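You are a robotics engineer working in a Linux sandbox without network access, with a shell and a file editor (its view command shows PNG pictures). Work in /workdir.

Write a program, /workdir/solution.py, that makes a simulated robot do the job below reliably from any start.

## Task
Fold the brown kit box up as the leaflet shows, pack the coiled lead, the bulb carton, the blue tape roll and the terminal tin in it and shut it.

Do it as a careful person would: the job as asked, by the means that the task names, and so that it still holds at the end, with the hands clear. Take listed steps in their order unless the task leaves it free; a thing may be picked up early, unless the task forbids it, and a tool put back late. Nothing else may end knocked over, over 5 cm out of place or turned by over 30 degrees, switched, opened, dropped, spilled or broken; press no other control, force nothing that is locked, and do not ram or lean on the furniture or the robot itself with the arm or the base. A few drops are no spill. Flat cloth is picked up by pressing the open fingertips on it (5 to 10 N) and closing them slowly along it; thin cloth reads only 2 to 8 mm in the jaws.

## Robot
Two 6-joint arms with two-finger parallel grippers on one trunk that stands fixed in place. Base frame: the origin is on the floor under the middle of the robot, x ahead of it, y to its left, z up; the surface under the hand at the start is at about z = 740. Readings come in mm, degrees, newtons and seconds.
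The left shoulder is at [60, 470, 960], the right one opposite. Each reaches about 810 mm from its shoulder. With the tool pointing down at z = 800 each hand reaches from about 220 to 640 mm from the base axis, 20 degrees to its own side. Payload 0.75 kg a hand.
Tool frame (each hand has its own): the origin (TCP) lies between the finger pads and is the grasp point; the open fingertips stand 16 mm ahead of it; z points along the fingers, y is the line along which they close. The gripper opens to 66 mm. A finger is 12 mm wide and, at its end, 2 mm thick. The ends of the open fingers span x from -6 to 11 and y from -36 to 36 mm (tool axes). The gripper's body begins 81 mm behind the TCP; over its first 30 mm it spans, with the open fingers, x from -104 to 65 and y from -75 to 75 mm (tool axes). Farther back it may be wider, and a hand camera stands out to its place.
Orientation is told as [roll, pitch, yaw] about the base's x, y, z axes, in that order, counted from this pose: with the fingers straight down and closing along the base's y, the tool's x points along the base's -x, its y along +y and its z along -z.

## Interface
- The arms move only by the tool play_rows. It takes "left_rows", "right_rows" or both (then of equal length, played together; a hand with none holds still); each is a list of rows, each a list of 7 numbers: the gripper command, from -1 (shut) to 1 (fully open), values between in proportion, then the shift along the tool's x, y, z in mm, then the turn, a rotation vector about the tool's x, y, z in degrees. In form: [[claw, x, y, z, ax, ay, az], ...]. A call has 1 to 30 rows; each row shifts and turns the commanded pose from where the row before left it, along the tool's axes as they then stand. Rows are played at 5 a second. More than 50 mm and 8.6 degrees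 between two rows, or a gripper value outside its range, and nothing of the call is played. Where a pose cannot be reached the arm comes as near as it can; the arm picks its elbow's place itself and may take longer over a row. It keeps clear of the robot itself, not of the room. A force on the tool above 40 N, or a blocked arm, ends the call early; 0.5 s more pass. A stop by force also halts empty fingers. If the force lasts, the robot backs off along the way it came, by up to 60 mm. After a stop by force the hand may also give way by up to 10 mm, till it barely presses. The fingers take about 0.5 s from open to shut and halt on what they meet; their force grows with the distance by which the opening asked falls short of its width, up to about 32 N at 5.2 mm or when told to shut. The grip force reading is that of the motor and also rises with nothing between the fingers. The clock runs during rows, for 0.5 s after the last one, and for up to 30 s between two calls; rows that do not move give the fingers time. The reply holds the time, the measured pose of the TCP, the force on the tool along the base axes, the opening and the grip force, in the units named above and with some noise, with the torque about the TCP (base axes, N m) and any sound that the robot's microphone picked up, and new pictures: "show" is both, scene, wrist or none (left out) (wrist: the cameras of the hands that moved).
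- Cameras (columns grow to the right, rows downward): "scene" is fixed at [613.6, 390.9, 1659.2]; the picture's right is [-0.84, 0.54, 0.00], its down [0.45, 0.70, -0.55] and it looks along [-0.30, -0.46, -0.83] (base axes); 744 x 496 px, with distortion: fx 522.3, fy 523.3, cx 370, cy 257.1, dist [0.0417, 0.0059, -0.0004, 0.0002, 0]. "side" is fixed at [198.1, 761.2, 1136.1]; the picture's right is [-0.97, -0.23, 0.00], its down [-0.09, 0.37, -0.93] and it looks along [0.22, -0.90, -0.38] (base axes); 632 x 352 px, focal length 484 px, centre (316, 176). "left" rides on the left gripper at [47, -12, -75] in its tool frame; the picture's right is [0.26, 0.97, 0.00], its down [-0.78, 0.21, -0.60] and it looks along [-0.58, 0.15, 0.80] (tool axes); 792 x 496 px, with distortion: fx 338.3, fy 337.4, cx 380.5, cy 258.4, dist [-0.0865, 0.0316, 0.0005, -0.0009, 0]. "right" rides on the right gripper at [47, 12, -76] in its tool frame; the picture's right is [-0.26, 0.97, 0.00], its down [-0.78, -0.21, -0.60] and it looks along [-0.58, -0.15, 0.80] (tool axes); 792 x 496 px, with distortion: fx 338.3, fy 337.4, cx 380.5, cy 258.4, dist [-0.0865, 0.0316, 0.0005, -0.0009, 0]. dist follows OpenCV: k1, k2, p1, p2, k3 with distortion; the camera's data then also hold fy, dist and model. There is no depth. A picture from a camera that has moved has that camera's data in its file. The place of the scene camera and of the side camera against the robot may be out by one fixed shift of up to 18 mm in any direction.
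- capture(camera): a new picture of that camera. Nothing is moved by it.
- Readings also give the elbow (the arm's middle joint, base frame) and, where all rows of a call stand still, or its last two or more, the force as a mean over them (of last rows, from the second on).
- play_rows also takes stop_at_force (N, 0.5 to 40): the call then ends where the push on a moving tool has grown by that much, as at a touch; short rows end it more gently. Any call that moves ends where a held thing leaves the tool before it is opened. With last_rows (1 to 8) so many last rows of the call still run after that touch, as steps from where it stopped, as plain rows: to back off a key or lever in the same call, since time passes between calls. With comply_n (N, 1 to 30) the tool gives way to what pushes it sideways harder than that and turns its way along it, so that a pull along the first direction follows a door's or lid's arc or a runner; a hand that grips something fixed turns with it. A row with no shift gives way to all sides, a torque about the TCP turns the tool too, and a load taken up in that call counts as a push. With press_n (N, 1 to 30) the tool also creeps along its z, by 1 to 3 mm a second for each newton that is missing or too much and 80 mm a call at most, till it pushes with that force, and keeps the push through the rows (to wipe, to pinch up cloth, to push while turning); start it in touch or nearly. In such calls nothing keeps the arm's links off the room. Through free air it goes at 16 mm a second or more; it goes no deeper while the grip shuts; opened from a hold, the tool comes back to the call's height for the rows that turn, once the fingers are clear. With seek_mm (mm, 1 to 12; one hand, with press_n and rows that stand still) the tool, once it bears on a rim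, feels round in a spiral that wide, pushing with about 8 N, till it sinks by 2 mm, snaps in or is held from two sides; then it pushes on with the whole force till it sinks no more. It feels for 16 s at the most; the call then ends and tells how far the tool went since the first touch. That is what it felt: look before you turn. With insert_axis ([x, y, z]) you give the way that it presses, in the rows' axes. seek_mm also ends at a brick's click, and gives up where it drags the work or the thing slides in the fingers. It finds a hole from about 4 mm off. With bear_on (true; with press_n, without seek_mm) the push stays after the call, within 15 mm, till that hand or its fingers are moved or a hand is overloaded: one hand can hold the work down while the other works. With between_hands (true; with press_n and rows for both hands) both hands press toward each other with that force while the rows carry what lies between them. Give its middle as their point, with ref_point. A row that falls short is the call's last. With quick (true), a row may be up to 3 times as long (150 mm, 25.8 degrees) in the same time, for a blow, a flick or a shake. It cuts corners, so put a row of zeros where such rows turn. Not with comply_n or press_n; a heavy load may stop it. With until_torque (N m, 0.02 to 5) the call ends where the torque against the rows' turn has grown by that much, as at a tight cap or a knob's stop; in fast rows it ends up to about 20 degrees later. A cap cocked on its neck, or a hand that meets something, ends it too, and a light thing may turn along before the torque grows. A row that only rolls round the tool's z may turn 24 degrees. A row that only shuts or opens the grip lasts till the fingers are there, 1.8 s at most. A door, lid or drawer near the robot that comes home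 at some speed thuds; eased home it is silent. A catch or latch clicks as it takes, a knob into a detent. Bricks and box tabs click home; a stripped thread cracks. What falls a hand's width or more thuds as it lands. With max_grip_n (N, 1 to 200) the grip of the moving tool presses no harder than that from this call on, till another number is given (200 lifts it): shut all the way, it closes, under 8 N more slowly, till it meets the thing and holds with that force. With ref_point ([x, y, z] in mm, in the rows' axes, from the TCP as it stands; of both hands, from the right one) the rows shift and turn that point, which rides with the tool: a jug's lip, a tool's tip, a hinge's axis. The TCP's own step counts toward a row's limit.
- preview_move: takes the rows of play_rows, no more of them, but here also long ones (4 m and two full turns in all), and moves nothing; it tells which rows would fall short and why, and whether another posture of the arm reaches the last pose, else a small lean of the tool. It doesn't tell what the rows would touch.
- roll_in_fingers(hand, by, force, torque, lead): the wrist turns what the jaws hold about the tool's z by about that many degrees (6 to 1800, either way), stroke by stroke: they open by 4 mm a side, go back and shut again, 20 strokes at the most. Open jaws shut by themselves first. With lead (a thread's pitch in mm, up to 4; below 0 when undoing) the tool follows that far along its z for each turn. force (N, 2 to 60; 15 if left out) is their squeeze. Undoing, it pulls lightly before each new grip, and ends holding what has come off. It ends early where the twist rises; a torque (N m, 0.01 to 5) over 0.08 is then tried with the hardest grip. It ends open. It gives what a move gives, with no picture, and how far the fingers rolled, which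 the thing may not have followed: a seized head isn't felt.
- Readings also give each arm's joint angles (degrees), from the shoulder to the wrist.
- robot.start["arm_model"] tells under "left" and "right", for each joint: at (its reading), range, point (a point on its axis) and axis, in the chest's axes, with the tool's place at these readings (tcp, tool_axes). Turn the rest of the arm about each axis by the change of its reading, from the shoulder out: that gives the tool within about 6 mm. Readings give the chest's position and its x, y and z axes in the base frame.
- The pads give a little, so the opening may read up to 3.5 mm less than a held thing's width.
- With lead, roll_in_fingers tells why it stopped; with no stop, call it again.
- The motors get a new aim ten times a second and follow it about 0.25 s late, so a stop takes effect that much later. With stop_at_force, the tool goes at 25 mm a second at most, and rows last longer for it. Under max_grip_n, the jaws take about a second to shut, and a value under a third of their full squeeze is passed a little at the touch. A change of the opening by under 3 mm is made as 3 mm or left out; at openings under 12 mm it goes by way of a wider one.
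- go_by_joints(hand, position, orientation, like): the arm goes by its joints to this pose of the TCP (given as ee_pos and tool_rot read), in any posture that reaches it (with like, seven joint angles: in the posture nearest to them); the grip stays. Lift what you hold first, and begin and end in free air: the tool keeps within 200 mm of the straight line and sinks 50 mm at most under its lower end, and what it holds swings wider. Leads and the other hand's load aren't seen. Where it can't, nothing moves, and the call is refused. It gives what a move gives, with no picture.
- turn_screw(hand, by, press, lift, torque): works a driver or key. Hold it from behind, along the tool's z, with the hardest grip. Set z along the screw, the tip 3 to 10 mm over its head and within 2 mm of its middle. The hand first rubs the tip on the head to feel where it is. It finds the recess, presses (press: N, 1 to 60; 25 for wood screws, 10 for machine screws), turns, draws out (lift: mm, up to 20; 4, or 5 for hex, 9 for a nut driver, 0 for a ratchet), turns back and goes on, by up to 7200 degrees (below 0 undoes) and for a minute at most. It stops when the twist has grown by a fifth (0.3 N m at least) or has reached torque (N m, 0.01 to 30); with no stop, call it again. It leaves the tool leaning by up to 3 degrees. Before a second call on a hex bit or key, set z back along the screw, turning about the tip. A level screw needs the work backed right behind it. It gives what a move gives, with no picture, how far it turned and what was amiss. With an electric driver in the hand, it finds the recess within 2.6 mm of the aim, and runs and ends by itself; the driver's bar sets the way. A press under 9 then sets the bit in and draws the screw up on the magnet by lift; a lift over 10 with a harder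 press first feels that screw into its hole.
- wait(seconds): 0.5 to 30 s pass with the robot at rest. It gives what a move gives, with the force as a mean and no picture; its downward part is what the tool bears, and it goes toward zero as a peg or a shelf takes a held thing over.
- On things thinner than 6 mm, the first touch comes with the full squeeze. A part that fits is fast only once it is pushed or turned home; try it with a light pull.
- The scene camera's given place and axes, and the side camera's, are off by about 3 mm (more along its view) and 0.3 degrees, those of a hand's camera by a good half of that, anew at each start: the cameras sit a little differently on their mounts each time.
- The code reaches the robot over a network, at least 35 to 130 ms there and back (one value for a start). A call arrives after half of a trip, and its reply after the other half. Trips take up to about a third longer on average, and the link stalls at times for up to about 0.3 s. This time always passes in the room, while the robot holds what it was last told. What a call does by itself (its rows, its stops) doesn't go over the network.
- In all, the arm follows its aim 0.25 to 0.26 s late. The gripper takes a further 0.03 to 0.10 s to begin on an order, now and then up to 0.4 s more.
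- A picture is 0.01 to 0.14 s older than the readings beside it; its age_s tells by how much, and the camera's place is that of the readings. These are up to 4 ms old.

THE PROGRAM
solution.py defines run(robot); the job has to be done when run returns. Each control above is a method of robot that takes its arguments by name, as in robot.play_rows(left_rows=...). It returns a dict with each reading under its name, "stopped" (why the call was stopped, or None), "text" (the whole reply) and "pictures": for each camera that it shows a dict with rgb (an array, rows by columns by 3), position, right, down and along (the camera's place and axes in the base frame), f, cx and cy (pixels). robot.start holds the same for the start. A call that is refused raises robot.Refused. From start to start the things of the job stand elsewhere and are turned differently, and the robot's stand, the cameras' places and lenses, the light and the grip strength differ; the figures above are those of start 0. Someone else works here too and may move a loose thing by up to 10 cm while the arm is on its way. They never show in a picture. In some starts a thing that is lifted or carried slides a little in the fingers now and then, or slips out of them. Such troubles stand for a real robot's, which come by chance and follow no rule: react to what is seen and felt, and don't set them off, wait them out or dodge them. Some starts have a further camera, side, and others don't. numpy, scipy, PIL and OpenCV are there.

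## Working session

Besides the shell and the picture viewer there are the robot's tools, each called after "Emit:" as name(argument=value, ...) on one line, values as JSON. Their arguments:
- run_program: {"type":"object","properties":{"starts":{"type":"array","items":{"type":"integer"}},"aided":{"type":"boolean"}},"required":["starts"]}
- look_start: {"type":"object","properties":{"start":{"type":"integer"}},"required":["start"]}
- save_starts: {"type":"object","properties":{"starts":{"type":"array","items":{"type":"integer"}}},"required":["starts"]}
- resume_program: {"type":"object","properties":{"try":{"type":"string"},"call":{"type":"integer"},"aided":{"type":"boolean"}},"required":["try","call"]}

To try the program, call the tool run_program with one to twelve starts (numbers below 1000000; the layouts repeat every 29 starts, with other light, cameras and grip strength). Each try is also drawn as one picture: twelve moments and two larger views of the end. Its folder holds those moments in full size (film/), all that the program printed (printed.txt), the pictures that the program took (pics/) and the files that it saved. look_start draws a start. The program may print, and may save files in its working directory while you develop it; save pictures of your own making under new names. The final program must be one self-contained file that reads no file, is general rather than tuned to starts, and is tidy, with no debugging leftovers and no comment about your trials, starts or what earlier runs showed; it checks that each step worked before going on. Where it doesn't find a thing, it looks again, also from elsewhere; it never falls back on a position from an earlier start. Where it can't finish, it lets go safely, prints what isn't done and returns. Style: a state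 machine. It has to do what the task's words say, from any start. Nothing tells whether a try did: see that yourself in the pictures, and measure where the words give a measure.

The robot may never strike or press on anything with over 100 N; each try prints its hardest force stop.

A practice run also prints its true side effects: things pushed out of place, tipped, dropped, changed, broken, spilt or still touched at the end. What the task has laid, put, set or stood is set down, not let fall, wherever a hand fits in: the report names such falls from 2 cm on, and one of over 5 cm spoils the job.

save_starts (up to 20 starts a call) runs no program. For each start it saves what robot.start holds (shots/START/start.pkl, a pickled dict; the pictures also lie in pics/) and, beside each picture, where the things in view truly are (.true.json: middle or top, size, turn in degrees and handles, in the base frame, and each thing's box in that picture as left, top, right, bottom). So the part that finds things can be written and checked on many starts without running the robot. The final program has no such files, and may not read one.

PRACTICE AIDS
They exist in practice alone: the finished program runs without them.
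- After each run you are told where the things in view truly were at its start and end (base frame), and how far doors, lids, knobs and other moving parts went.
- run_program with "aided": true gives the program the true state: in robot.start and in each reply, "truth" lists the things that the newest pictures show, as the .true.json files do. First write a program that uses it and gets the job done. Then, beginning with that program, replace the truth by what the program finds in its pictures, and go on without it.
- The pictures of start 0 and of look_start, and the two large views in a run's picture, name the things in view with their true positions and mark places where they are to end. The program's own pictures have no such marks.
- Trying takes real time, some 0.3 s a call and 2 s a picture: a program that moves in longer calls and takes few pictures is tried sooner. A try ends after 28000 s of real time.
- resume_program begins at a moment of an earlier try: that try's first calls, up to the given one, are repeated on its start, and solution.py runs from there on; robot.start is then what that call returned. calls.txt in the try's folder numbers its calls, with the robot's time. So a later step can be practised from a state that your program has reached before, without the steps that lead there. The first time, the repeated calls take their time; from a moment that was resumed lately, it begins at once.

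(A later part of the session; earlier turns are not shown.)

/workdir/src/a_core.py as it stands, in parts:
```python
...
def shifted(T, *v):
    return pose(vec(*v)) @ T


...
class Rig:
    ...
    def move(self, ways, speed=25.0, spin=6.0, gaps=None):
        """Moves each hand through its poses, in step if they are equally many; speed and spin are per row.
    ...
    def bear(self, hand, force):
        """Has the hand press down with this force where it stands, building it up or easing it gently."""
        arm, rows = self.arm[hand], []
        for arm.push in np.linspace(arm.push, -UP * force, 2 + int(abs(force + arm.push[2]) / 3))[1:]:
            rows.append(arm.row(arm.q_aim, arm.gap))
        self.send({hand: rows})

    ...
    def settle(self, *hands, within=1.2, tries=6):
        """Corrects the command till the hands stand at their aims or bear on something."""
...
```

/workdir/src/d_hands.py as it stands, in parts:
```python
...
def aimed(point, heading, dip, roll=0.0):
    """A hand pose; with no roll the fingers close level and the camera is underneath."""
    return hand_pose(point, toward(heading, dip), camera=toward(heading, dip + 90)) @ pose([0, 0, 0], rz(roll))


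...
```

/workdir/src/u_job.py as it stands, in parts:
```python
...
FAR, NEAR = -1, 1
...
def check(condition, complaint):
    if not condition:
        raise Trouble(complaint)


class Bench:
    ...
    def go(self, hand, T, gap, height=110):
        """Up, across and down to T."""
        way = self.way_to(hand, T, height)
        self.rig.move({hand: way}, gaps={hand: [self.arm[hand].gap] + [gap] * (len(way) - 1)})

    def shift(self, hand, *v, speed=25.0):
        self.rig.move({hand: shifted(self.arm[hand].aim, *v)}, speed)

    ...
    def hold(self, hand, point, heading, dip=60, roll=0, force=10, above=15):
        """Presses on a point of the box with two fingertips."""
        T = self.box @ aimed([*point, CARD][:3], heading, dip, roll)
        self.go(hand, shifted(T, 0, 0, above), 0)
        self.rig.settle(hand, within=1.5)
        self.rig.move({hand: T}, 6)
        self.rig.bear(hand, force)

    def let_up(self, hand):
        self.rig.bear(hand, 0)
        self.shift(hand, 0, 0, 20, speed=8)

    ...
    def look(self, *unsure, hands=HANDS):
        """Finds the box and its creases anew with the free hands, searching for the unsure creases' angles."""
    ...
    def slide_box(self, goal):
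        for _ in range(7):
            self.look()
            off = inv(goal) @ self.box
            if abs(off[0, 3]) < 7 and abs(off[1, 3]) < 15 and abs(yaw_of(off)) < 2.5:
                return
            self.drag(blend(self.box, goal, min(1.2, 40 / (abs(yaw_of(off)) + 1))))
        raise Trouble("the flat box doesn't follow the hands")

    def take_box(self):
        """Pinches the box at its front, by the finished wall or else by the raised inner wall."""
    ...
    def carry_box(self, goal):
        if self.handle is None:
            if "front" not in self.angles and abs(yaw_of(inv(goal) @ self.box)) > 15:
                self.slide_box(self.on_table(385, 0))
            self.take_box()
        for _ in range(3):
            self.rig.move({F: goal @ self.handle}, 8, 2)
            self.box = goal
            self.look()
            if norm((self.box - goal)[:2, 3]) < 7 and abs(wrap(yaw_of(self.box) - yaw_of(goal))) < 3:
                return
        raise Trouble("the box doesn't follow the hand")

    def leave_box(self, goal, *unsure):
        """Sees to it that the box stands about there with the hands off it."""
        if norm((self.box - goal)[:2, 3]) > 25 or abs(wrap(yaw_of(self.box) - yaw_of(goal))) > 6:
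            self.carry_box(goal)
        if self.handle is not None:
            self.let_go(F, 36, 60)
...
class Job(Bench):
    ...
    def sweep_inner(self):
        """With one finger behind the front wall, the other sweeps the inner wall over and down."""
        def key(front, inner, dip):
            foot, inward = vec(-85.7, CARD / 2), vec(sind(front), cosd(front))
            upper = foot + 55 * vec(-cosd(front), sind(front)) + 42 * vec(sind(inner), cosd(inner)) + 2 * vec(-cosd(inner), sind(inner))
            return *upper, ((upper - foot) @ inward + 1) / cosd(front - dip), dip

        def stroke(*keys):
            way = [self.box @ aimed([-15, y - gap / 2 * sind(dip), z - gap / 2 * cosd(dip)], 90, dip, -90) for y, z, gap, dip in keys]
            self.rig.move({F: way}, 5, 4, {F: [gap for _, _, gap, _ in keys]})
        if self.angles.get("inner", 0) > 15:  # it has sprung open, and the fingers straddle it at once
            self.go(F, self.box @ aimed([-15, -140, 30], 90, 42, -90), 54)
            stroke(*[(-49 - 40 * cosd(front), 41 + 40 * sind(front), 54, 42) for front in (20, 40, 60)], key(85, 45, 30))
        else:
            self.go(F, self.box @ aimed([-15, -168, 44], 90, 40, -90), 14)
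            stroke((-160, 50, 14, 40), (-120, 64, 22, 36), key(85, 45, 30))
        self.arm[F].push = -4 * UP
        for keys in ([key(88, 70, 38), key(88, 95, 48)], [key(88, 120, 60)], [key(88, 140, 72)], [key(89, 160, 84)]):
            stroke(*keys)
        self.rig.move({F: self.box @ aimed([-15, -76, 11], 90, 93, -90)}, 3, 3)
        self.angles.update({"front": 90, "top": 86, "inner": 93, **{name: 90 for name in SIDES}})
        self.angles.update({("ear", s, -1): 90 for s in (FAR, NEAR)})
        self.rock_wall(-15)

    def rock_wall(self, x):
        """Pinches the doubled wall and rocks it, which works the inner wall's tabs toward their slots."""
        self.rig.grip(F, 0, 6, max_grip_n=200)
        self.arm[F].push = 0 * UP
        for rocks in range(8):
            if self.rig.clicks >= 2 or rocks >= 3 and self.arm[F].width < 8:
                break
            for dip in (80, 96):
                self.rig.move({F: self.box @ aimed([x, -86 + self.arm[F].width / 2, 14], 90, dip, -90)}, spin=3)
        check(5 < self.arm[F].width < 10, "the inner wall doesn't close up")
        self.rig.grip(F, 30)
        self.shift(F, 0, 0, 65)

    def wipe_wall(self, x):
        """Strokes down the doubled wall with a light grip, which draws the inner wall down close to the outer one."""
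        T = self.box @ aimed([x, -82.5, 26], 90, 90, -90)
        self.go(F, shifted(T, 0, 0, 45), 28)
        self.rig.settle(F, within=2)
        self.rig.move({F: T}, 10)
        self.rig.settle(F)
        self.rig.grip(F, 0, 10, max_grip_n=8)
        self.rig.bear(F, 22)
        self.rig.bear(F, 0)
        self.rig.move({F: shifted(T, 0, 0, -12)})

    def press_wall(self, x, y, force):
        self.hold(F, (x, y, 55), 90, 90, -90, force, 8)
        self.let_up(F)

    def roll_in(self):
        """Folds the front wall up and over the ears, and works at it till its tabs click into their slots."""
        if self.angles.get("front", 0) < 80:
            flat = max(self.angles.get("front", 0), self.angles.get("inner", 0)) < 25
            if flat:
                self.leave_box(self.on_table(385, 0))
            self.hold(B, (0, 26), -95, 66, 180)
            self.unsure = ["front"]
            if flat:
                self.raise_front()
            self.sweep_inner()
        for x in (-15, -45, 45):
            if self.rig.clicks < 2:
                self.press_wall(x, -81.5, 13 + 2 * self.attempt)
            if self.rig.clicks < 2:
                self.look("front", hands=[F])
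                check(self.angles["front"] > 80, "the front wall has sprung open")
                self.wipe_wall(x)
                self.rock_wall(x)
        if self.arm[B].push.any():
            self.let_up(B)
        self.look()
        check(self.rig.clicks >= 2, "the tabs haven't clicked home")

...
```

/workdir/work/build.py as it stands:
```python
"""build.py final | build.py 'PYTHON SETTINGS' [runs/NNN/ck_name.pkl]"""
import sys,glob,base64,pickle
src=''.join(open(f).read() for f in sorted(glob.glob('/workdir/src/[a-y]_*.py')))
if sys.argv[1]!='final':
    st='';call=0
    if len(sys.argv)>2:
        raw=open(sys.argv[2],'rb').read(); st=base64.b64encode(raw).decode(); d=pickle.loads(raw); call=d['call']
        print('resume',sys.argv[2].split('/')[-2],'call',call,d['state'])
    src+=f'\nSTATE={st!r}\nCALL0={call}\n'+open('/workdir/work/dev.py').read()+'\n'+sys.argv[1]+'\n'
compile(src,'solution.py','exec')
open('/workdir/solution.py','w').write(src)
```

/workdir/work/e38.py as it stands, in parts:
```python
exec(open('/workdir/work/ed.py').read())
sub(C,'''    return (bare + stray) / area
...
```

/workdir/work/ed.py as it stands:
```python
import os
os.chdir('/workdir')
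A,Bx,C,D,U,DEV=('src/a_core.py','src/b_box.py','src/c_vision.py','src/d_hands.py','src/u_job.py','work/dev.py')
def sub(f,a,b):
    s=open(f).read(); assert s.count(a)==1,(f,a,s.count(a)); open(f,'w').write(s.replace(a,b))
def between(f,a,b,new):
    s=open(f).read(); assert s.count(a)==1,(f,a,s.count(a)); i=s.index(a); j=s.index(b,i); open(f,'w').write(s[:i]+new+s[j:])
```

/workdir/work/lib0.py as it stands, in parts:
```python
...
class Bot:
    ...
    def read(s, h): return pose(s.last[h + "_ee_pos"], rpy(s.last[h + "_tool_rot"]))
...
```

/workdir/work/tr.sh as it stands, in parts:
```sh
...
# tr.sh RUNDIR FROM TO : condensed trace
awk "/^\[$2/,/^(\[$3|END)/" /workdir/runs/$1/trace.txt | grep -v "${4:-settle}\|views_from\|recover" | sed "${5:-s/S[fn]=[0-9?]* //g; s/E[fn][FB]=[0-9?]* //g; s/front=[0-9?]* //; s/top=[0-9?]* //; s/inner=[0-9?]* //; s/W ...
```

Emit:
resume_program(try="058_start84", call=308, aided=true)

```text
start 84: the program ran to its end; ended at 1115 s after 204 calls; force stops 0; side effects: none; picture: runs/062_start84/film.png
truly, at the start (base frame, mm): brown kit box middle [430.0, -124.0, 741.0], turned -166.0 degrees; coiled lead middle [351.0, 131.0, 750.0], turned -130.0 degrees; brown kit box inside top [430.0, -125.0, 742.0], turned -166.0 degrees; bulb carton middle [347.0, 244.0, 754.0], turned 178.0 degrees; blue tape roll middle [523.0, 167.0, 749.0], turned 29.0 degrees; terminal tin middle [480.0, -555.0, 750.0], turned 143.0 degrees; brown kit box inner wall middle [389.0, 41.0, 741.0], turned to -0.0 degrees (shut 90.0, open 0.0); brown kit box right side middle [321.0, -151.0, 741.0], turned to -0.0 degrees (shut 90.0, open 0.0); brown kit box wall top middle [396.0, 13.0, 741.0], turned to -0.0 degrees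 (shut 90.0, open 0.0); brown kit box right back ear middle [348.0, -259.0, 741.0], turned to 0.0 degrees (shut 90.0, open 0.0); brown kit box back wall middle [457.0, -233.0, 741.0], turned to -0.0 degrees (shut 90.0, open 0.0); brown kit box front wall middle [403.0, -15.0, 741.0], turned to -0.0 degrees (shut 90.0, open 0.0); brown kit box right front ear middle [294.0, -42.0, 741.0], turned to -0.0 degrees (shut 90.0, open 0.0); brown kit box left side middle [539.0, -97.0, 741.0], turned to -0.0 degrees (shut 90.0, open 0.0); brown kit box left front ear middle [512.0, 12.0, 741.0], turned to -0.0 degrees (shut 90.0, open 0.0); brown kit box left back ear middle [566.0, -205.0, 741.0], turned to 0.0 degrees (shut 90.0, open 0.0)
truly, at the end (base frame, mm): brown kit box middle [393.0, -78.0, 741.0], turned 175.0 degrees; coiled lead middle [356.0, 410.0, 750.0], turned -91.0 degrees; brown kit box inside top [393.0, -79.0, 742.0], turned 175.0 degrees; bulb carton middle [463.0, 340.0, 754.0], turned -151.0 degrees; blue tape roll middle [586.0, 321.0, 749.0], turned 46.0 degrees; terminal tin middle [480.0, -555.0, 750.0], turned 143.0 degrees; brown kit box inner wall middle [403.0, 24.0, 806.0], turned to 72.4 degrees (shut 90.0, open 0.0); brown kit box wall top middle [404.0, 41.0, 785.0], turned to 10.9 degrees (shut 90.0, open 0.0); brown kit box front wall middle [403.0, 24.0, 762.0], turned to 51.8 degrees (shut 90.0, open 0.0); brown kit box left front ear middle [457.0, 0.0, 767.0], turned to 88.8 degrees (shut 90.0, open 0.0); brown kit box right back ear middle [327.0, -157.0, 768.0], turned to 86.4 degrees (shut 90.0, open 0.0); brown kit box left back ear middle [442.0, -167.0, 767.0], turned to 88.1 degrees (shut 90.0, open 0.0); brown kit box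 right side middle [307.0, -70.0, 768.0], turned to 89.0 degrees (shut 90.0, open 0.0); brown kit box right front ear middle [344.0, 11.0, 768.0], turned to 86.9 degrees (shut 90.0, open 0.0); brown kit box back wall middle [382.0, -189.0, 741.0], turned to 0.0 degrees (shut 90.0, open 0.0); brown kit box left side middle [478.0, -86.0, 768.0], turned to 91.7 degrees (shut 90.0, open 0.0)
truly, parts that move: brown kit box inner wall turns from 90 (shut) to 0 (open) degrees: -0 at the start, -0 to 123.6 on the way, 72.4 at the end; brown kit box right side turns from 90 (shut) to 0 (open) degrees: -0 at the start, -7.9 to 149.1 on the way, 89 at the end; brown kit box wall top turns from 90 (shut) to 0 (open) degrees: -0 at the start, -3.9 to 58.3 on the way, 10.9 at the end; brown kit box right back ear turns from 90 (shut) to 0 (open) degrees: 0 at the start, -31.8 to 145.8 on the way, 86.4 at the end; brown kit box back wall turns from 90 (shut) to 0 (open) degrees: -0 at the start, -0.4 to 4.7 on the way, 0 at the end; brown kit box front wall turns from 90 (shut) to 0 (open) degrees: -0 at the start, -0 to 90.5 on the way, 51.8 at the end; brown kit box right front ear turns from 90 (shut) to 0 (open) degrees: -0 at the start, -31.8 to 139.9 on the way, 86.9 at the end; brown kit box left side turns from 90 (shut) to 0 (open) degrees: -0 at the start, -0 to 158.3 on the way, 91.7 at the end
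roll the front wall in: the front wall has sprung open
roll the front wall in: the front wall has sprung open
roll the front wall in: the inner wall doesn't close up
roll the front wall in: the inner wall doesn't close up
roll the front wall in: the inner wall doesn't close up
Not done: roll the front wall in; raise the far wing; raise the near wing; raise the flap; stand the wings up; pack the coiled lead; pack the bulb carton; pack the blue tape roll; pack the terminal tin; lift the lid; shut the box
```

```bash
cd /workdir; d=$(ls -d runs/* | tail -1); grep -v "settle\|raise_front\|views_from\|let_up\|\.go \|release_all" $d/trace.txt | cut -c1-170 | sed 's/roll_in\.//; s/S[fn]=[0-9?]* //g; s/E[fn]B=[0-9?]* //g' | head -70
```

```text
[11 @308 682s] roll the front wall in
  315 hold | B [ 0.1 24.7  3. ] m[ 0.1 -1.3  1.5] w0.0
  316 hold.bear | B [-0.3 24.5  2.6] m[-0.3 -1.5  1.1] w0.0
  327 sweep_inner.stroke | F [-17.  -77.4  62.7] m[-2.  -1.3  0.1] w55.1
  328 sweep_inner.stroke | F [-16.8 -68.7  34.2] m[-1.8 -2.2 -1.1] w55.8
  329 sweep_inner.stroke | F [-16.8 -70.4  26.9] m[-1.8 -1.6  1.2] w42.8
  330 sweep_inner.stroke | F [-17.1 -73.2  25. ] m[-2.1 -0.   4.7] w30.2
  331 sweep_inner.stroke | F [-17.1 -78.   20. ] m[-2.1  0.6  3.9] w18.4
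   STOPPED 332 stopped in row 3 (left hand): the held thing left the tool; the commanded pose is now the measured one
  332 sweep_inner | F [-16.8 -80.5   7.7] m[0. 0. 0.] w15.1
  333 sweep_inner | F [-17.  -80.3   7.7] m[-2.  -4.3 -3.3] w15.1 | B [-0.4 23.6  2.5] m[-0.1  0.1 -0.1] w0.0
  334 sweep_inner.rock_wall.grip | F [-18.4 -83.3   7.6] m[-3.4 -7.3 -3.4] w6.8
  335 sweep_inner.rock_wall | F [-13.1 -85.5   8.7] m[ 1.9 -2.9 -5.3] w9.0
  336 sweep_inner.rock_wall | F [-17.  -86.3  13.2] m[-2.  -4.8 -0.8] w7.2
  337 sweep_inner.rock_wall | F [-15.3 -85.2  10.2] m[-0.3 -2.8 -3.8] w9.0
  338 sweep_inner.rock_wall | F [-16.6 -86.9  13.1] m[-1.6 -5.4 -0.9] w7.2
  339 sweep_inner.rock_wall | F [-14.9 -85.7  12. ] m[ 0.1 -3.3 -2. ] w9.0
  340 sweep_inner.rock_wall | F [-17.1 -86.6  14.2] m[-2.1 -5.1  0.2] w7.2
  341 sweep_inner.rock_wall.grip | F [-13.7 -79.7  15.8] m[1.3 1.8 1.8] w30.2
  342 sweep_inner.rock_wall.shift | F [-15.8 -80.8  83. ] m[-0.8  0.7  4. ] w30.2
  350 press_wall.hold | F [-15.4 -81.6  55.9] m[-0.4 -0.1  0.9] w0.0
  351 press_wall.hold.bear | F [-15.4 -81.1  54.1] m[-0.4  0.4 -0.9] w0.0
   look 355: moved [-0.5 -4.  -0.9] err [ 2.3  1.  -0.3] front~51 ['157/0.008', '157/0.008'] | EfF=88 EnF=87 front=50 top=32 inner=72
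   TROUBLE 355 the front wall has sprung open ['roll_in']
   look 364: moved [ 0.4 -0.7  0. ] err [ 2.7  0.2 -0.3] front~52 ['348/0.007', '350/0.006'] | EfF=88 EnF=87 front=50 top=32 inner=72
[11_1 @364 790s] roll the front wall in
  367 hold | B [ 1.2 27.7  2.8] m[1.2 1.7 1.3] w0.0
  368 hold.bear | B [ 0.5 27.   2.6] m[0.5 1.  1.1] w0.0
  370 sweep_inner.stroke | F [-16.  -77.1  65. ] m[-1.  -1.   2.5] w54.4
  371 sweep_inner.stroke | F [-17.4 -71.7  35.2] m[-2.4 -5.2 -0.1] w55.8
  372 sweep_inner.stroke | F [-14.4 -71.   23.9] m[ 0.6 -2.2 -1.8] w42.8
   STOPPED 373 stopped in row 3 (left hand): the held thing left the tool; the commanded pose is now the measured one
  373 sweep_inner.stroke | F [-14.9 -74.4  18.8] m[0. 0. 0.] w28.1
  374 sweep_inner.stroke | F [-15.  -74.4  18.5] m[-0.  -1.2 -1.7] w28.1 | B [-0.  26.5  2.8] m[-0.1  0.1 -0. ] w0.0
  375 sweep_inner.stroke | F [-14.9 -79.7  15.3] m[ 0.1 -1.  -0.8] w15.8
  376 sweep_inner | F [-16.2 -80.1   9.4] m[-1.2 -4.1 -1.6] w16.2
  377 sweep_inner.rock_wall.grip | F [-17.9 -82.7   8.6] m[-2.9 -6.7 -2.4] w7.2
  378 sweep_inner.rock_wall | F [-13.  -83.1   9.6] m[ 2.  -0.7 -4.4] w9.7
  379 sweep_inner.rock_wall | F [-14.8 -85.2  13. ] m[ 0.2 -4.1 -1. ] w7.2
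  380 sweep_inner.rock_wall | F [-14.4 -83.7  11.5] m[ 0.6 -1.3 -2.5] w9.4
  381 sweep_inner.rock_wall | F [-15.7 -84.7  13.7] m[-0.7 -3.4 -0.3] w7.2
  382 sweep_inner.rock_wall | F [-14.1 -83.6  12.8] m[ 0.9 -1.2 -1.2] w9.4
  383 sweep_inner.rock_wall | F [-16.  -84.8  13.4] m[-1.  -3.5 -0.6] w7.2
  384 sweep_inner.rock_wall.grip | F [-15.5 -79.5  16.4] m[-0.5  1.8  2.4] w30.2
  385 sweep_inner.rock_wall.shift | F [-15.  -80.3  84. ] m[-0.  1.  5.] w30.2
  388 press_wall.hold | F [-13.7 -79.5  54.7] m[ 1.3  2.  -0.3] w0.0
  389 press_wall.hold.bear | F [-13.7 -79.6  53.9] m[ 1.3  1.9 -1.1] w0.0
   look 393: moved [-1.2 -1.3 -0.9] err [ 1.4  0.9 -0.2] front~52 ['158/0.007', '158/0.007'] | EfF=88 EnF=87 front=52 top=32 inner=73
   TROUBLE 393 the front wall has sprung open ['roll_in']
   look 402: moved [ 1.7 -1.6  0.1] err [ 3.   0.3 -0. ] front~53 ['347/0.006', '347/0.006'] | EfF=88 EnF=87 front=52 top=32 inner=72
[11_2 @402 874s] roll the front wall in
  405 hold | B [-0.2 26.1  3.1] m[-0.2  0.1  1.6] w0.0
  406 hold.bear | B [-0.9 25.2  2.8] m[-0.9 -0.8  1.3] w0.0
  408 sweep_inner.stroke | F [-16.6 -79.7  62.7] m[-1.6 -3.6  0.1] w54.0
  409 sweep_inner.stroke | F [-17.4 -73.2  32.1] m[-2.4 -6.7 -3.2] w54.7
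  410 sweep_inner.stroke | F [-17.3 -73.6  28.7] m[-2.3 -4.9  2.9] w47.2
  411 sweep_inner.stroke | F [-17.6 -74.8  24.2] m[-2.6 -1.6  4. ] w43.6
  412 sweep_inner.stroke | F [-17.3 -78.6  19.1] m[-2.3  0.1  3. ] w43.9
  413 sweep_inner | F [-17.9 -76.6  17. ] m[-2.9 -0.6  6. ] w44.6
  414 sweep_inner.rock_wall.grip | F [-18.  -76.3  16.9] m[-3.  -0.3  5.9] w44.6
  415 sweep_inner.rock_wall | F [-18.8 -70.9  21.9] m[-3.8 -7.2  7.9] w44.3
  416 sweep_inner.rock_wall | F [-19.9 -70.6  16.7] m[-4.9 -6.7  2.7] w44.3
  417 sweep_inner.rock_wall | F [-20.4 -69.4  21.3] m[-5.4 -5.5  7.3] w44.3
  418 sweep_inner.rock_wall | F [-20.  -70.9  16.1] m[-5.  -7.1  2.1] w43.9
  419 sweep_inner.rock_wall | F [-20.4 -69.4  20.8] m[-5.4 -5.4  6.8] w43.9
  420 sweep_inner.rock_wall | F [-19.5 -71.   15.6] m[-4.5 -6.9  1.6] w43.6
  421 sweep_inner.rock_wall | F [-19.8 -69.7  20.3] m[-4.8 -5.5  6.3] w43.6
  422 sweep_inner.rock_wall | F [-19.2 -70.8  15.4] m[-4.2 -6.6  1.4] w43.6
  423 sweep_inner.rock_wall | F [-20.  -69.6  19.9] m[-5.  -5.4  5.9] w43.6
  424 sweep_inner.rock_wall | F [-19.2 -71.1  14.6] m[-4.2 -6.9  0.6] w43.2
```

```bash
cd /workdir; cat > work/e39.py <<'P'
exec(open('/workdir/work/ed.py').read())
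sub(U,'''        self.rock_wall(-15)

''','''
''')
between(U,"        check(5 < self.arm[F].width < 10, \"the inner","    def press_wall",'''        check(5 < self.arm[F].width < 10, "the inner wall doesn't close up")

    def wipe_wall(self, x, grip):
        """Strokes down the doubled wall with a light grip, which draws the inner wall down."""
        T = self.box @ aimed([x, -82.5, 14], 90, 90, -90)
        self.rig.grip(F, 16)
        self.rig.move({F: shifted(T, 0, 0, 18)}, 6)
        self.rig.settle(F)
        self.rig.grip(F, 0, 10, max_grip_n=grip)
        self.rig.move({F: T}, 2)
        self.rig.bear(F, 12)
        self.rig.bear(F, 0)

''')
between(U,"        for x in (-15, -45, 45):\n            if self.rig.clicks < 2:\n                self.press","        if self.arm[B].push.any():\n            self.let_up(B)\n        self.look()\n        check(self.rig.clicks",'''        else:
            self.take_box()
            self.handle = None
        self.rock_wall(-15)
        for grip in (8, 12, 16):
            if self.rig.clicks < 2:
                self.wipe_wall(-15, grip)
                self.rock_wall(-15)
        self.rig.grip(F, 30)
        self.shift(F, 0, 0, 65)
        for x in (-15, -45, 45):
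            if self.rig.clicks < 2:
                self.press_wall(x, -81.5, 13 + 2 * self.attempt)
''')
sub(U,'''        self.look()
        check(self.rig.clicks >= 2''','''        self.look("front")
        check(self.rig.clicks >= 2''')
P
python3 work/e39.py; python3 work/build.py 'STOP="raise the far wing"; HALT=True; SNAP={"wipe_wall"}' runs/058_start84/ck_11.pkl
```

```text
resume 058_start84 call 308 roll the front wall in
```

Emit:
resume_program(try="058_start84", call=308, aided=true)

```text
start 84: the program ran to its end; ended at 790 s after 64 calls; force stops 0; side effects: kit box is still touched; kit box front is still touched; kit box inner is still touched; picture: runs/063_start84/film.png
truly, at the start (base frame, mm): brown kit box middle [430.0, -124.0, 741.0], turned -166.0 degrees; coiled lead middle [351.0, 131.0, 750.0], turned -130.0 degrees; brown kit box inside top [430.0, -125.0, 742.0], turned -166.0 degrees; bulb carton middle [347.0, 244.0, 754.0], turned 178.0 degrees; blue tape roll middle [523.0, 167.0, 749.0], turned 29.0 degrees; terminal tin middle [480.0, -555.0, 750.0], turned 143.0 degrees; brown kit box inner wall middle [389.0, 41.0, 741.0], turned to -0.0 degrees (shut 90.0, open 0.0); brown kit box right side middle [321.0, -151.0, 741.0], turned to -0.0 degrees (shut 90.0, open 0.0); brown kit box wall top middle [396.0, 13.0, 741.0], turned to -0.0 degrees (shut 90.0, open 0.0); brown kit box right back ear middle [348.0, -259.0, 741.0], turned to 0.0 degrees (shut 90.0, open 0.0); brown kit box back wall middle [457.0, -233.0, 741.0], turned to -0.0 degrees (shut 90.0, open 0.0); brown kit box front wall middle [403.0, -15.0, 741.0], turned to -0.0 degrees (shut 90.0, open 0.0); brown kit box right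 front ear middle [294.0, -42.0, 741.0], turned to -0.0 degrees (shut 90.0, open 0.0); brown kit box left side middle [539.0, -97.0, 741.0], turned to -0.0 degrees (shut 90.0, open 0.0); brown kit box left front ear middle [512.0, 12.0, 741.0], turned to -0.0 degrees (shut 90.0, open 0.0); brown kit box left back ear middle [566.0, -205.0, 741.0], turned to 0.0 degrees (shut 90.0, open 0.0)
truly, at the end (base frame, mm): brown kit box middle [392.0, 6.0, 741.0], turned 177.0 degrees; coiled lead middle [356.0, 410.0, 750.0], turned -91.0 degrees; brown kit box inside top [392.0, 4.0, 742.0], turned 177.0 degrees; bulb carton middle [463.0, 340.0, 754.0], turned -151.0 degrees; blue tape roll middle [586.0, 321.0, 749.0], turned 46.0 degrees; terminal tin middle [480.0, -555.0, 750.0], turned 143.0 degrees; brown kit box wall top middle [396.0, 90.0, 796.0], turned to 46.6 degrees (shut 90.0, open 0.0); brown kit box inner wall middle [396.0, 79.0, 774.0], turned to 113.2 degrees (shut 90.0, open 0.0); brown kit box front wall middle [396.0, 92.0, 768.0], turned to 89.1 degrees (shut 90.0, open 0.0); brown kit box left front ear middle [454.0, 86.0, 768.0], turned to 89.6 degrees (shut 90.0, open 0.0); brown kit box right back ear middle [329.0, -75.0, 768.0], turned to 87.0 degrees (shut 90.0, open 0.0); brown kit box left back ear middle [446.0, -81.0, 768.0], turned to 88.6 degrees (shut 90.0, open 0.0); brown kit box right front ear middle [338.0, 92.0, 768.0], turned to 89.6 degrees (shut 90.0, open 0.0); brown kit box back wall middle [386.0, -106.0, 741.0], turned to 0.1 degrees (shut 90.0, open 0.0); brown kit box right side middle [305.0, 10.0, 768.0], turned to 88.4 degrees (shut 90.0, open 0.0); brown kit box left side middle [479.0, 1.0, 768.0], turned to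 88.4 degrees (shut 90.0, open 0.0)
truly, parts that move: brown kit box inner wall turns from 90 (shut) to 0 (open) degrees: -0 at the start, -0 to 123.5 on the way, 113.2 at the end; brown kit box right side turns from 90 (shut) to 0 (open) degrees: -0 at the start, -0 to 88.4 on the way, 88.4 at the end; brown kit box wall top turns from 90 (shut) to 0 (open) degrees: -0 at the start, -1.1 to 58.2 on the way, 46.6 at the end; brown kit box right back ear turns from 90 (shut) to 0 (open) degrees: 0 at the start, 0 to 87.1 on the way, 87 at the end; brown kit box back wall turns from 90 (shut) to 0 (open) degrees: -0 at the start, -0.2 to 0.8 on the way, 0.1 at the end; brown kit box front wall turns from 90 (shut) to 0 (open) degrees: -0 at the start, -0 to 90.5 on the way, 89.1 at the end; brown kit box right front ear turns from 90 (shut) to 0 (open) degrees: -0 at the start, -0 to 91 on the way, 89.6 at the end; brown kit box left side turns from 90 (shut) to 0 (open) degrees: -0 at the start, -0 to 88.4 on the way, 88.4 at the end
```

```bash
cd /workdir; d=$(ls -d runs/* | tail -1); grep -v "settle\|raise_front\|views_from\|let_up\|\.go \|release_all\|sweep" $d/trace.txt | sed 's/roll_in\.//; s/S[fn]=[0-9?]* //g; s/E[fn][FB]=[0-9?]* //g; s/true.*tilt 0//' | awk '/^ *front/{printf " %s",$0; next} {printf "\n%s",$0}' | sed 's/  */ /g' | cut -c1-170 | head -50
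```

```text
[11 @308 682s] roll the front wall in
 313 hold | B [-0.5 25.5 3.1] m[-0.5 -0.5 1.6] w0.0
 314 hold.bear | B [-1.1 24.9 2.6] m[-1.1 -1.1 1.1] w0.0
 STOPPED 333 stopped in row 3 (left hand): the held thing left the tool; the commanded pose is now the measured one
 335 rock_wall.grip | F [-18.6 -84.1 9.4] m[-3.6 -8.1 -1.6] w7.2
 336 rock_wall | F [-15.3 -85.8 10.3] m[-0.3 -3.4 -3.7] w9.4
 337 rock_wall | F [-18.1 -87.1 13.1] m[-3.1 -5.8 -0.9] w7.2
 338 rock_wall | F [-16. -86.5 12.1] m[-1. -4.1 -1.9] w9.0
 339 rock_wall | F [-17. -88.3 13.3] m[-2. -6.8 -0.7] w7.2
 340 rock_wall | F [-17.1 -86.4 13.7] m[-2.1 -4. -0.3] w9.0
 341 rock_wall | F [-18.6 -87.5 13.8] m[-3.6 -6. -0.2] w7.2
 342 wipe_wall.grip | F [-17.8 -84.4 16.2] m[-2.8 -2.9 2.2] w15.1 front=90 top=50 inner=120
 344 wipe_wall | F [-15.5 -83.9 31.1] m[-0.5 -1.4 -0.9] w15.1 front=90 top=45 inner=117
 349 wipe_wall.grip | F [-16.8 -85.1 32.3] m[-1.8 -2.6 0.3] w9.4 front=90 top=50 inner=124
 351 wipe_wall | F [-21.5 -84.7 22.5] m[-6.5 -2.2 8.5] w9.0 front=90 top=54 inner=122
 353 wipe_wall.bear | F [-21.8 -85.3 21.6] m[-6.8 -2.8 7.6] w6.8 front=90 top=58 inner=122
 355 wipe_wall.bear | F [-21.7 -85.4 21.6] m[-6.7 -2.9 7.6] w6.8 front=90 top=58 inner=121
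 357 rock_wall.grip | F [-21.8 -85.3 21.6] m[-6.8 -2.8 7.6] w6.8
 358 rock_wall | F [-21.9 -84.2 21.3] m[-6.9 -1.6 7.3] w9.4
 359 rock_wall | F [-20.7 -86.2 20.2] m[-5.7 -4.9 6.2] w7.6
 360 rock_wall | F [-21.1 -84.4 20. ] m[-6.1 -2.2 6. ] w9.4
 361 rock_wall | F [-19.4 -86.8 18.9] m[-4.4 -5.5 4.9] w7.6
 362 rock_wall | F [-19.8 -84.8 19.1] m[-4.8 -2.6 5.1] w9.4
 363 rock_wall | F [-19.6 -86.8 17.8] m[-4.6 -5.5 3.8] w7.6
 364 wipe_wall.grip | F [-19.4 -83.1 17.8] m[-4.4 -1.8 3.8] w15.8 front=90 top=51 inner=117
 366 wipe_wall | F [-13.8 -83. 31.7] m[ 1.2 -0.5 -0.3] w16.2 front=89 top=44 inner=115
 STOPPED 372 stopped in row 1 (left hand): the held thing left the tool; the commanded pose is now the measured one
```

```bash
cd /workdir; cat > work/e40.py <<'P'
exec(open('/workdir/work/ed.py').read())
sub(U,'''for s in (FAR, NEAR)})

    def rock_wall''','''for s in (FAR, NEAR)})
        self.rock_wall(-15)

    def rock_wall''')
between(U,"\n    def wipe_wall(self, x, grip):","    def press_wall",'''        self.rig.grip(F, 30)
        self.shift(F, 0, 0, 65)

    def wipe_wall(self, x):
        """Strokes down the doubled wall with a light grip, which draws the inner wall down close to the outer one."""
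        T = self.box @ aimed([x, -82.5, 26], 90, 90, -90)
        self.go(F, shifted(T, 0, 0, 45), 28)
        self.rig.settle(F, within=2)
        self.rig.move({F: T}, 10)
        self.rig.settle(F)
        self.rig.grip(F, 0, 10, max_grip_n=8)
        self.rig.bear(F, 22)
        self.rig.bear(F, 0)

''')
between(U,"        else:\n            self.take_box()\n            self.handle = None","        if self.arm[B].push.any():\n            self.let_up(B)\n        self.look(\"front\")",'''        self.unsure = ["front"]
        for x in (-15, -45, 45):
            if self.rig.clicks < 2:
                self.press_wall(x, -81.5, 13 + 2 * self.attempt)
            if self.rig.clicks < 2:
                self.look("front", hands=[F])
                check(self.angles["front"] > 80, "the front wall has sprung open")
                self.wipe_wall(x)
                self.rock_wall(x)
''')
sub(U,'''        self.look("front")
        check(self.rig.clicks >= 2''','''        self.look()
        check(self.rig.clicks >= 2''')
sub(U,'''            self.hold(B, (0, 26), -95, 66, 180)
            self.unsure = ["front"]
''','''            self.unsure = ["front"]
            self.hold(B, (0, 26), -95, 66, 180)
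''')
sub(U,'''            self.sweep_inner()
        self.unsure = ["front"]
''','''            self.sweep_inner()
''')
sub(U,'''        if self.angles.get("front", 0) < 80:
            flat''','''        self.unsure = ["front"]
        if self.angles.get("front", 0) < 80:
            flat''')
sub(U,'''            self.unsure = ["front"]
            self.hold(B, (0, 26)''','''            self.hold(B, (0, 26)''')
sub(U,'''            self.rig.move({F: self.box @ aimed([x, -86 + self.arm[F].width / 2, 14], 90, dip, -90)}, spin=3)
''','''            self.rig.move({F: self.box @ aimed([x, -86 + self.arm[F].width / 2, 14], 90, dip, -90)}, spin=3)
''')
P
python3 work/e40.py; sed -n '/def rock_wall/,/def pack/p' src/u_job.py; which git; cp -r src work/src_e40; grep -n "Sf\|Sn" /dev/null; python3 work/build.py pass; cd work; (time CLEAR=0 python3 dry.py 0 28 18) 2>&1 | tail -8 | cut -c1-200
```

```text
    def rock_wall(self, x):
        """Pinches the doubled wall and rocks it, which works the inner wall's tabs toward their slots."""
        self.rig.grip(F, 0, 6, max_grip_n=200)
        self.arm[F].push = 0 * UP
        for rocks in range(8):
            if self.rig.clicks >= 2 or rocks >= 3 and self.arm[F].width < 8:
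                break
            for dip in (80, 96):
                self.rig.move({F: self.box @ aimed([x, -86 + self.arm[F].width / 2, 14], 90, dip, -90)}, spin=3)
        check(5 < self.arm[F].width < 10, "the inner wall doesn't close up")
        self.rig.grip(F, 30)
        self.shift(F, 0, 0, 65)

    def wipe_wall(self, x):
        """Strokes down the doubled wall with a light grip, which draws the inner wall down close to the outer one."""
        T = self.box @ aimed([x, -82.5, 26], 90, 90, -90)
        self.go(F, shifted(T, 0, 0, 45), 28)
        self.rig.settle(F, within=2)
        self.rig.move({F: T}, 10)
        self.rig.settle(F)
        self.rig.grip(F, 0, 10, max_grip_n=8)
        self.rig.bear(F, 22)
        self.rig.bear(F, 0)

    def press_wall(self, x, y, force):
        self.hold(F, (x, y, 55), 90, 90, -90, force, 8)
        self.let_up(F)

    def roll_in(self):
        """Folds the front wall up and over the ears, and works at it till its tabs click into their slots."""
        self.unsure = ["front"]
        if self.angles.get("front", 0) < 80:
            flat = max(self.angles.get("front", 0), self.angles.get("inner", 0)) < 25
            if flat:
                self.leave_box(self.on_table(385, 0))
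            self.hold(B, (0, 26), -95, 66, 180)
            if flat:
                self.raise_front()
            self.sweep_inner()
        for x in (-15, -45, 45):
            if self.rig.clicks < 2:
                self.press_wall(x, -81.5, 13 + 2 * self.attempt)
            if self.rig.clicks < 2:
                self.look("front", hands=[F])
                check(self.angles["front"] > 80, "the front wall has sprung open")
                self.wipe_wall(x)
                self.rock_wall(x)
        if self.arm[B].push.any():
            self.let_up(B)
        self.look()
        check(self.rig.clicks >= 2, "the tabs haven't clicked home")

    def pack(self, name):
start 28
END 431 1219s  lead [  79.3 -264.4] carton [ -27.  -402.2] roll [ -43.1 -256.7] tin [-140.8  422.3]
start 18
END 445 1250s  lead [-120.8  467.1] carton [  7.7 420.8] roll [-236.9  354.5] tin [ 193.  -311.7]

real	0m4.712s
user	0m4.822s
sys	0m0.040swhich: no git in (/usr/local/sbin:/usr/local/bin:/usr/sbin:/usr/bin:/sbin:/bin)
```

Emit:
run_program(starts=[90,91,94,95,97,98,100,104,106,112,114,115], aided=true)

```text
start 90: the program ran to its end; ended at 1297 s after 620 calls; force stops 0; side effects: none; picture: runs/064_start90/film.png
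truly, at the start (base frame, mm): brown kit box middle [457.0, -152.0, 741.0], turned 161.0 degrees; coiled lead middle [378.0, 222.0, 750.0], turned 139.0 degrees; brown kit box inside top [457.0, -154.0, 742.0], turned 161.0 degrees; bulb carton middle [564.0, 109.0, 754.0], turned 42.0 degrees; blue tape roll middle [566.0, 266.0, 749.0], turned 18.0 degrees; terminal tin middle [413.0, -578.0, 750.0], turned 66.0 degrees; brown kit box right side middle [350.0, -116.0, 741.0], turned to -0.0 degrees (shut 90.0, open 0.0); brown kit box right back ear middle [315.0, -221.0, 741.0], turned to 0.0 degrees (shut 90.0, open 0.0); brown kit box back wall middle [421.0, -258.0, 741.0], turned to -0.0 degrees (shut 90.0, open 0.0); brown kit box right front ear middle [387.0, -10.0, 741.0], turned to -0.0 degrees (shut 90.0, open 0.0); brown kit box front wall middle [493.0, -46.0, 741.0], turned to -0.0 degrees (shut 90.0, open 0.0); brown kit box right lid wing middle [287.0, -330.0, 741.0], turned to 0.0 degrees (shut 90.0, open 0.0); brown kit box lid middle [386.0, -360.0, 741.0], turned to 0.0 degrees (shut 90.0, open 0.0); brown kit box left side middle [564.0, -189.0, 741.0], turned to -0.0 degrees (shut 90.0, open 0.0); brown kit box left back ear middle [527.0, -294.0, 741.0], turned to 0.0 degrees (shut 90.0, open 0.0); brown kit box inner wall middle [512.0, 8.0, 741.0], turned to -0.0 degrees (shut 90.0, open 0.0)
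truly, at the end (base frame, mm): brown kit box middle [380.0, 4.0, 741.0], turned -179.0 degrees; coiled lead middle [409.0, 36.0, 753.0], turned 89.0 degrees; brown kit box inside top [380.0, 2.0, 742.0], turned -179.0 degrees; bulb carton middle [339.0, 37.0, 756.0], turned -89.0 degrees; blue tape roll middle [412.0, -30.0, 752.0], turned 131.0 degrees; terminal tin middle [352.0, -32.0, 753.0], turned -8.0 degrees; brown kit box wall top middle [378.0, 87.0, 794.0], turned to 93.0 degrees (shut 90.0, open 0.0); brown kit box lid flap middle [378.0, 80.0, 772.0], turned to 86.3 degrees (shut 90.0, open 0.0); brown kit box front wall middle [378.0, 89.0, 768.0], turned to 89.5 degrees (shut 90.0, open 0.0); brown kit box right front ear middle [321.0, 85.0, 768.0], turned to 89.6 degrees (shut 90.0, open 0.0); brown kit box inner wall middle [378.0, 84.0, 768.0], turned to 87.5 degrees (shut 90.0, open 0.0); brown kit box left front ear middle [435.0, 88.0, 767.0], turned to 89.6 degrees (shut 90.0, open 0.0); brown kit box lid middle [380.0, -3.0, 794.0], turned to 92.2 degrees (shut 90.0, open 0.0); brown kit box back wall middle [382.0, -83.0, 768.0], turned to 87.6 degrees (shut 90.0, open 0.0); brown kit box right back ear middle [324.0, -81.0, 768.0], turned to 89.5 degrees (shut 90.0, open 0.0); brown kit box right lid wing middle [298.0, -1.0, 773.0], turned to 91.2 degrees (shut 90.0, open 0.0)
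truly, parts that move: brown kit box right side turns from 90 (shut) to 0 (open) degrees: -0 at the start, -8.5 to 157.8 on the way, 89.7 at the end; brown kit box right back ear turns from 90 (shut) to 0 (open) degrees: 0 at the start, -65 to 142.9 on the way, 89.5 at the end; brown kit box back wall turns from 90 (shut) to 0 (open) degrees: -0 at the start, -0.8 to 89.7 on the way, 87.6 at the end; brown kit box right front ear turns from 90 (shut) to 0 (open) degrees: -0 at the start, -61.8 to 140.9 on the way, 89.6 at the end; brown kit box front wall turns from 90 (shut) to 0 (open) degrees: -0 at the start, -0.1 to 90.6 on the way, 89.5 at the end; brown kit box right lid wing turns from 90 (shut) to 0 (open) degrees: 0 at the start, 0 to 155.8 on the way, 91.2 at the end; brown kit box lid turns from 90 (shut) to 0 (open) degrees: 0 at the start, -0.4 to 92.2 on the way, 92.2 at the end; brown kit box left side turns from 90 (shut) to 0 (open) degrees: -0 at the start, -0 to 162.3 on the way, 90.2 at the end

start 91: the program ran to its end; ended at 1256 s after 575 calls; force stops 0; side effects: none; picture: runs/064_start91/film.png
truly, at the start (base frame, mm): brown kit box middle [439.0, -18.0, 741.0], turned -154.0 degrees; coiled lead middle [308.0, 256.0, 750.0], turned -167.0 degrees; brown kit box inside top [440.0, -20.0, 742.0], turned -154.0 degrees; bulb carton middle [441.0, 376.0, 754.0], turned 66.0 degrees; blue tape roll middle [447.0, 253.0, 749.0], turned -61.0 degrees; terminal tin middle [448.0, -512.0, 750.0], turned 6.0 degrees; brown kit box inner wall middle [366.0, 135.0, 741.0], turned to -0.0 degrees (shut 90.0, open 0.0); brown kit box wall top middle [378.0, 109.0, 741.0], turned to -0.0 degrees (shut 90.0, open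 0.0); brown kit box right side middle [338.0, -67.0, 741.0], turned to -0.0 degrees (shut 90.0, open 0.0); brown kit box front wall middle [391.0, 83.0, 741.0], turned to -0.0 degrees (shut 90.0, open 0.0); brown kit box right back ear middle [386.0, -167.0, 741.0], turned to 0.0 degrees (shut 90.0, open 0.0); brown kit box left front ear middle [492.0, 131.0, 741.0], turned to -0.0 degrees (shut 90.0, open 0.0); brown kit box right front ear middle [290.0, 34.0, 741.0], turned to -0.0 degrees (shut 90.0, open 0.0); brown kit box back wall middle [488.0, -119.0, 741.0], turned to -0.0 degrees (shut 90.0, open 0.0); brown kit box right lid wing middle [443.0, -264.0, 741.0], turned to 0.0 degrees (shut 90.0, open 0.0); brown kit box left side middle [541.0, 30.0, 741.0], turned to -0.0 degrees (shut 90.0, open 0.0)
truly, at the end (base frame, mm): brown kit box middle [380.0, 0.0, 741.0], turned -180.0 degrees; coiled lead middle [411.0, 29.0, 753.0], turned 144.0 degrees; brown kit box inside top [380.0, -1.0, 742.0], turned -180.0 degrees; bulb carton middle [342.0, 28.0, 756.0], turned -90.0 degrees; blue tape roll middle [413.0, -37.0, 752.0], turned 58.0 degrees; terminal tin middle [346.0, -42.0, 753.0], turned -78.0 degrees; brown kit box wall top middle [380.0, 84.0, 794.0], turned to 85.1 degrees (shut 90.0, open 0.0); brown kit box lid flap middle [380.0, 76.0, 774.0], turned to 88.0 degrees (shut 90.0, open 0.0); brown kit box front wall middle [380.0, 86.0, 768.0], turned to 89.5 degrees (shut 90.0, open 0.0); brown kit box right front ear middle [323.0, 83.0, 768.0], turned to 89.6 degrees (shut 90.0, open 0.0); brown kit box inner wall middle [380.0, 80.0, 768.0], turned to 94.1 degrees (shut 90.0, open 0.0); brown kit box left front ear middle [437.0, 83.0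, 768.0], turned to 89.6 degrees (shut 90.0, open 0.0); brown kit box lid middle [380.0, -6.0, 795.0], turned to 91.7 degrees (shut 90.0, open 0.0); brown kit box back wall middle [380.0, -86.0, 768.0], turned to 87.6 degrees (shut 90.0, open 0.0); brown kit box right back ear middle [323.0, -83.0, 768.0], turned to 89.5 degrees (shut 90.0, open 0.0); brown kit box right lid wing middle [298.0, -2.0, 774.0], turned to 89.5 degrees (shut 90.0, open 0.0)
truly, parts that move: brown kit box inner wall turns from 90 (shut) to 0 (open) degrees: -0 at the start, -3.8 to 107.8 on the way, 94.1 at the end; brown kit box wall top turns from 90 (shut) to 0 (open) degrees: -0 at the start, -0.3 to 100.1 on the way, 85.1 at the end; brown kit box right side turns from 90 (shut) to 0 (open) degrees: -0 at the start, -5.8 to 150.7 on the way, 89.6 at the end; brown kit box front wall turns from 90 (shut) to 0 (open) degrees: -0 at the start, -0.1 to 90.6 on the way, 89.5 at the end; brown kit box right back ear turns from 90 (shut) to 0 (open) degrees: 0 at the start, -39.1 to 142.9 on the way, 89.5 at the end; brown kit box left front ear turns from 90 (shut) to 0 (open) degrees: -0 at the start, -65 to 140.2 on the way, 89.6 at the end; brown kit box right front ear turns from 90 (shut) to 0 (open) degrees: -0 at the start, -39.2 to 140.2 on the way, 89.6 at the end; brown kit box back wall turns from 90 (shut) to 0 (open) degrees: -0 at the start, -0.5 to 88.8 on the way, 87.6 at the end
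pack the bulb carton: the bulb carton has been moved

start 94: the program ran to its end; ended at 1243 s after 561 calls; force stops 0; side effects: none; picture: runs/064_start94/film.png
truly, at the start (base frame, mm): brown kit box middle [467.0, -9.0, 741.0], turned 166.0 degrees; coiled lead middle [319.0, 206.0, 750.0], turned -110.0 degrees; brown kit box inside top [467.0, -10.0, 742.0], turned 166.0 degrees; bulb carton middle [545.0, 248.0, 754.0], turned -24.0 degrees; blue tape roll middle [642.0, 240.0, 749.0], turned 16.0 degrees; terminal tin middle [501.0, -426.0, 750.0], turned -54.0 degrees; brown kit box right back ear middle [331.0, -90.0, 741.0], turned to 0.0 degrees (shut 90.0, open 0.0); brown kit box right side middle [358.0, 18.0, 741.0], turned to -0.0 degrees (shut 90.0, open 0.0); brown kit box back wall middle [440.0, -117.0, 741.0], turned to -0.0 degrees (shut 90.0, open 0.0); brown kit box right lid wing middle [314.0, -201.0, 741.0], turned to 0.0 degrees (shut 90.0, open 0.0); brown kit box lid middle [415.0, -222.0, 741.0], turned to 0.0 degrees (shut 90.0, open 0.0); brown kit box right front ear middle [384.0, 127.0, 741.0], turned to -0.0 degrees (shut 90.0, open 0.0); brown kit box inner wall middle [507.0, 156.0, 741.0], turned to -0.0 degrees (shut 90.0, open 0.0); brown kit box wall top middle [501.0, 128.0, 741.0], turned to -0.0 degrees (shut 90.0, open 0.0); brown kit box front wall middle [494.0, 100.0, 741.0], turned to -0.0 degrees (shut 90.0, open 0.0); brown kit box left back ear middle [550.0, -144.0, 741.0], turned to 0.0 degrees (shut 90.0, open 0.0)
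truly, at the end (base frame, mm): brown kit box middle [383.0, 0.0, 741.0], turned 180.0 degrees; coiled lead middle [413.0, 27.0, 753.0], turned -155.0 degrees; brown kit box inside top [383.0, -2.0, 742.0], turned 180.0 degrees; bulb carton middle [343.0, 26.0, 756.0], turned -90.0 degrees; blue tape roll middle [413.0, -34.0, 752.0], turned -23.0 degrees; terminal tin middle [348.0, -39.0, 753.0], turned -151.0 degrees; brown kit box wall top middle [383.0, 83.0, 794.0], turned to 85.6 degrees (shut 90.0, open 0.0); brown kit box lid flap middle [383.0, 76.0, 776.0], turned to 87.5 degrees (shut 90.0, open 0.0); brown kit box right front ear middle [326.0, 83.0, 768.0], turned to 89.6 degrees (shut 90.0, open 0.0); brown kit box front wall middle [383.0, 85.0, 768.0], turned to 89.5 degrees (shut 90.0, open 0.0); brown kit box inner wall middle [383.0, 80.0, 768.0], turned to 94.8 degrees (shut 90.0, open 0.0); brown kit box left front ear middle [440.0, 82.0, 768.0], turned to 89.6 degrees (shut 90.0, open 0.0); brown kit box back wall middle [382.0, -87.0, 768.0], turned to 87.7 degrees (shut 90.0, open 0.0); brown kit box lid middle [383.0, -7.0, 796.0], turned to 90.9 degrees (shut 90.0, open 0.0); brown kit box right back ear middle [324.0, -83.0, 768.0], turned to 89.5 degrees (shut 90.0, open 0.0); brown kit box right lid wing middle [300.0, -2.0, 775.0], turned to 88.6 degrees (shut 90.0, open 0.0)
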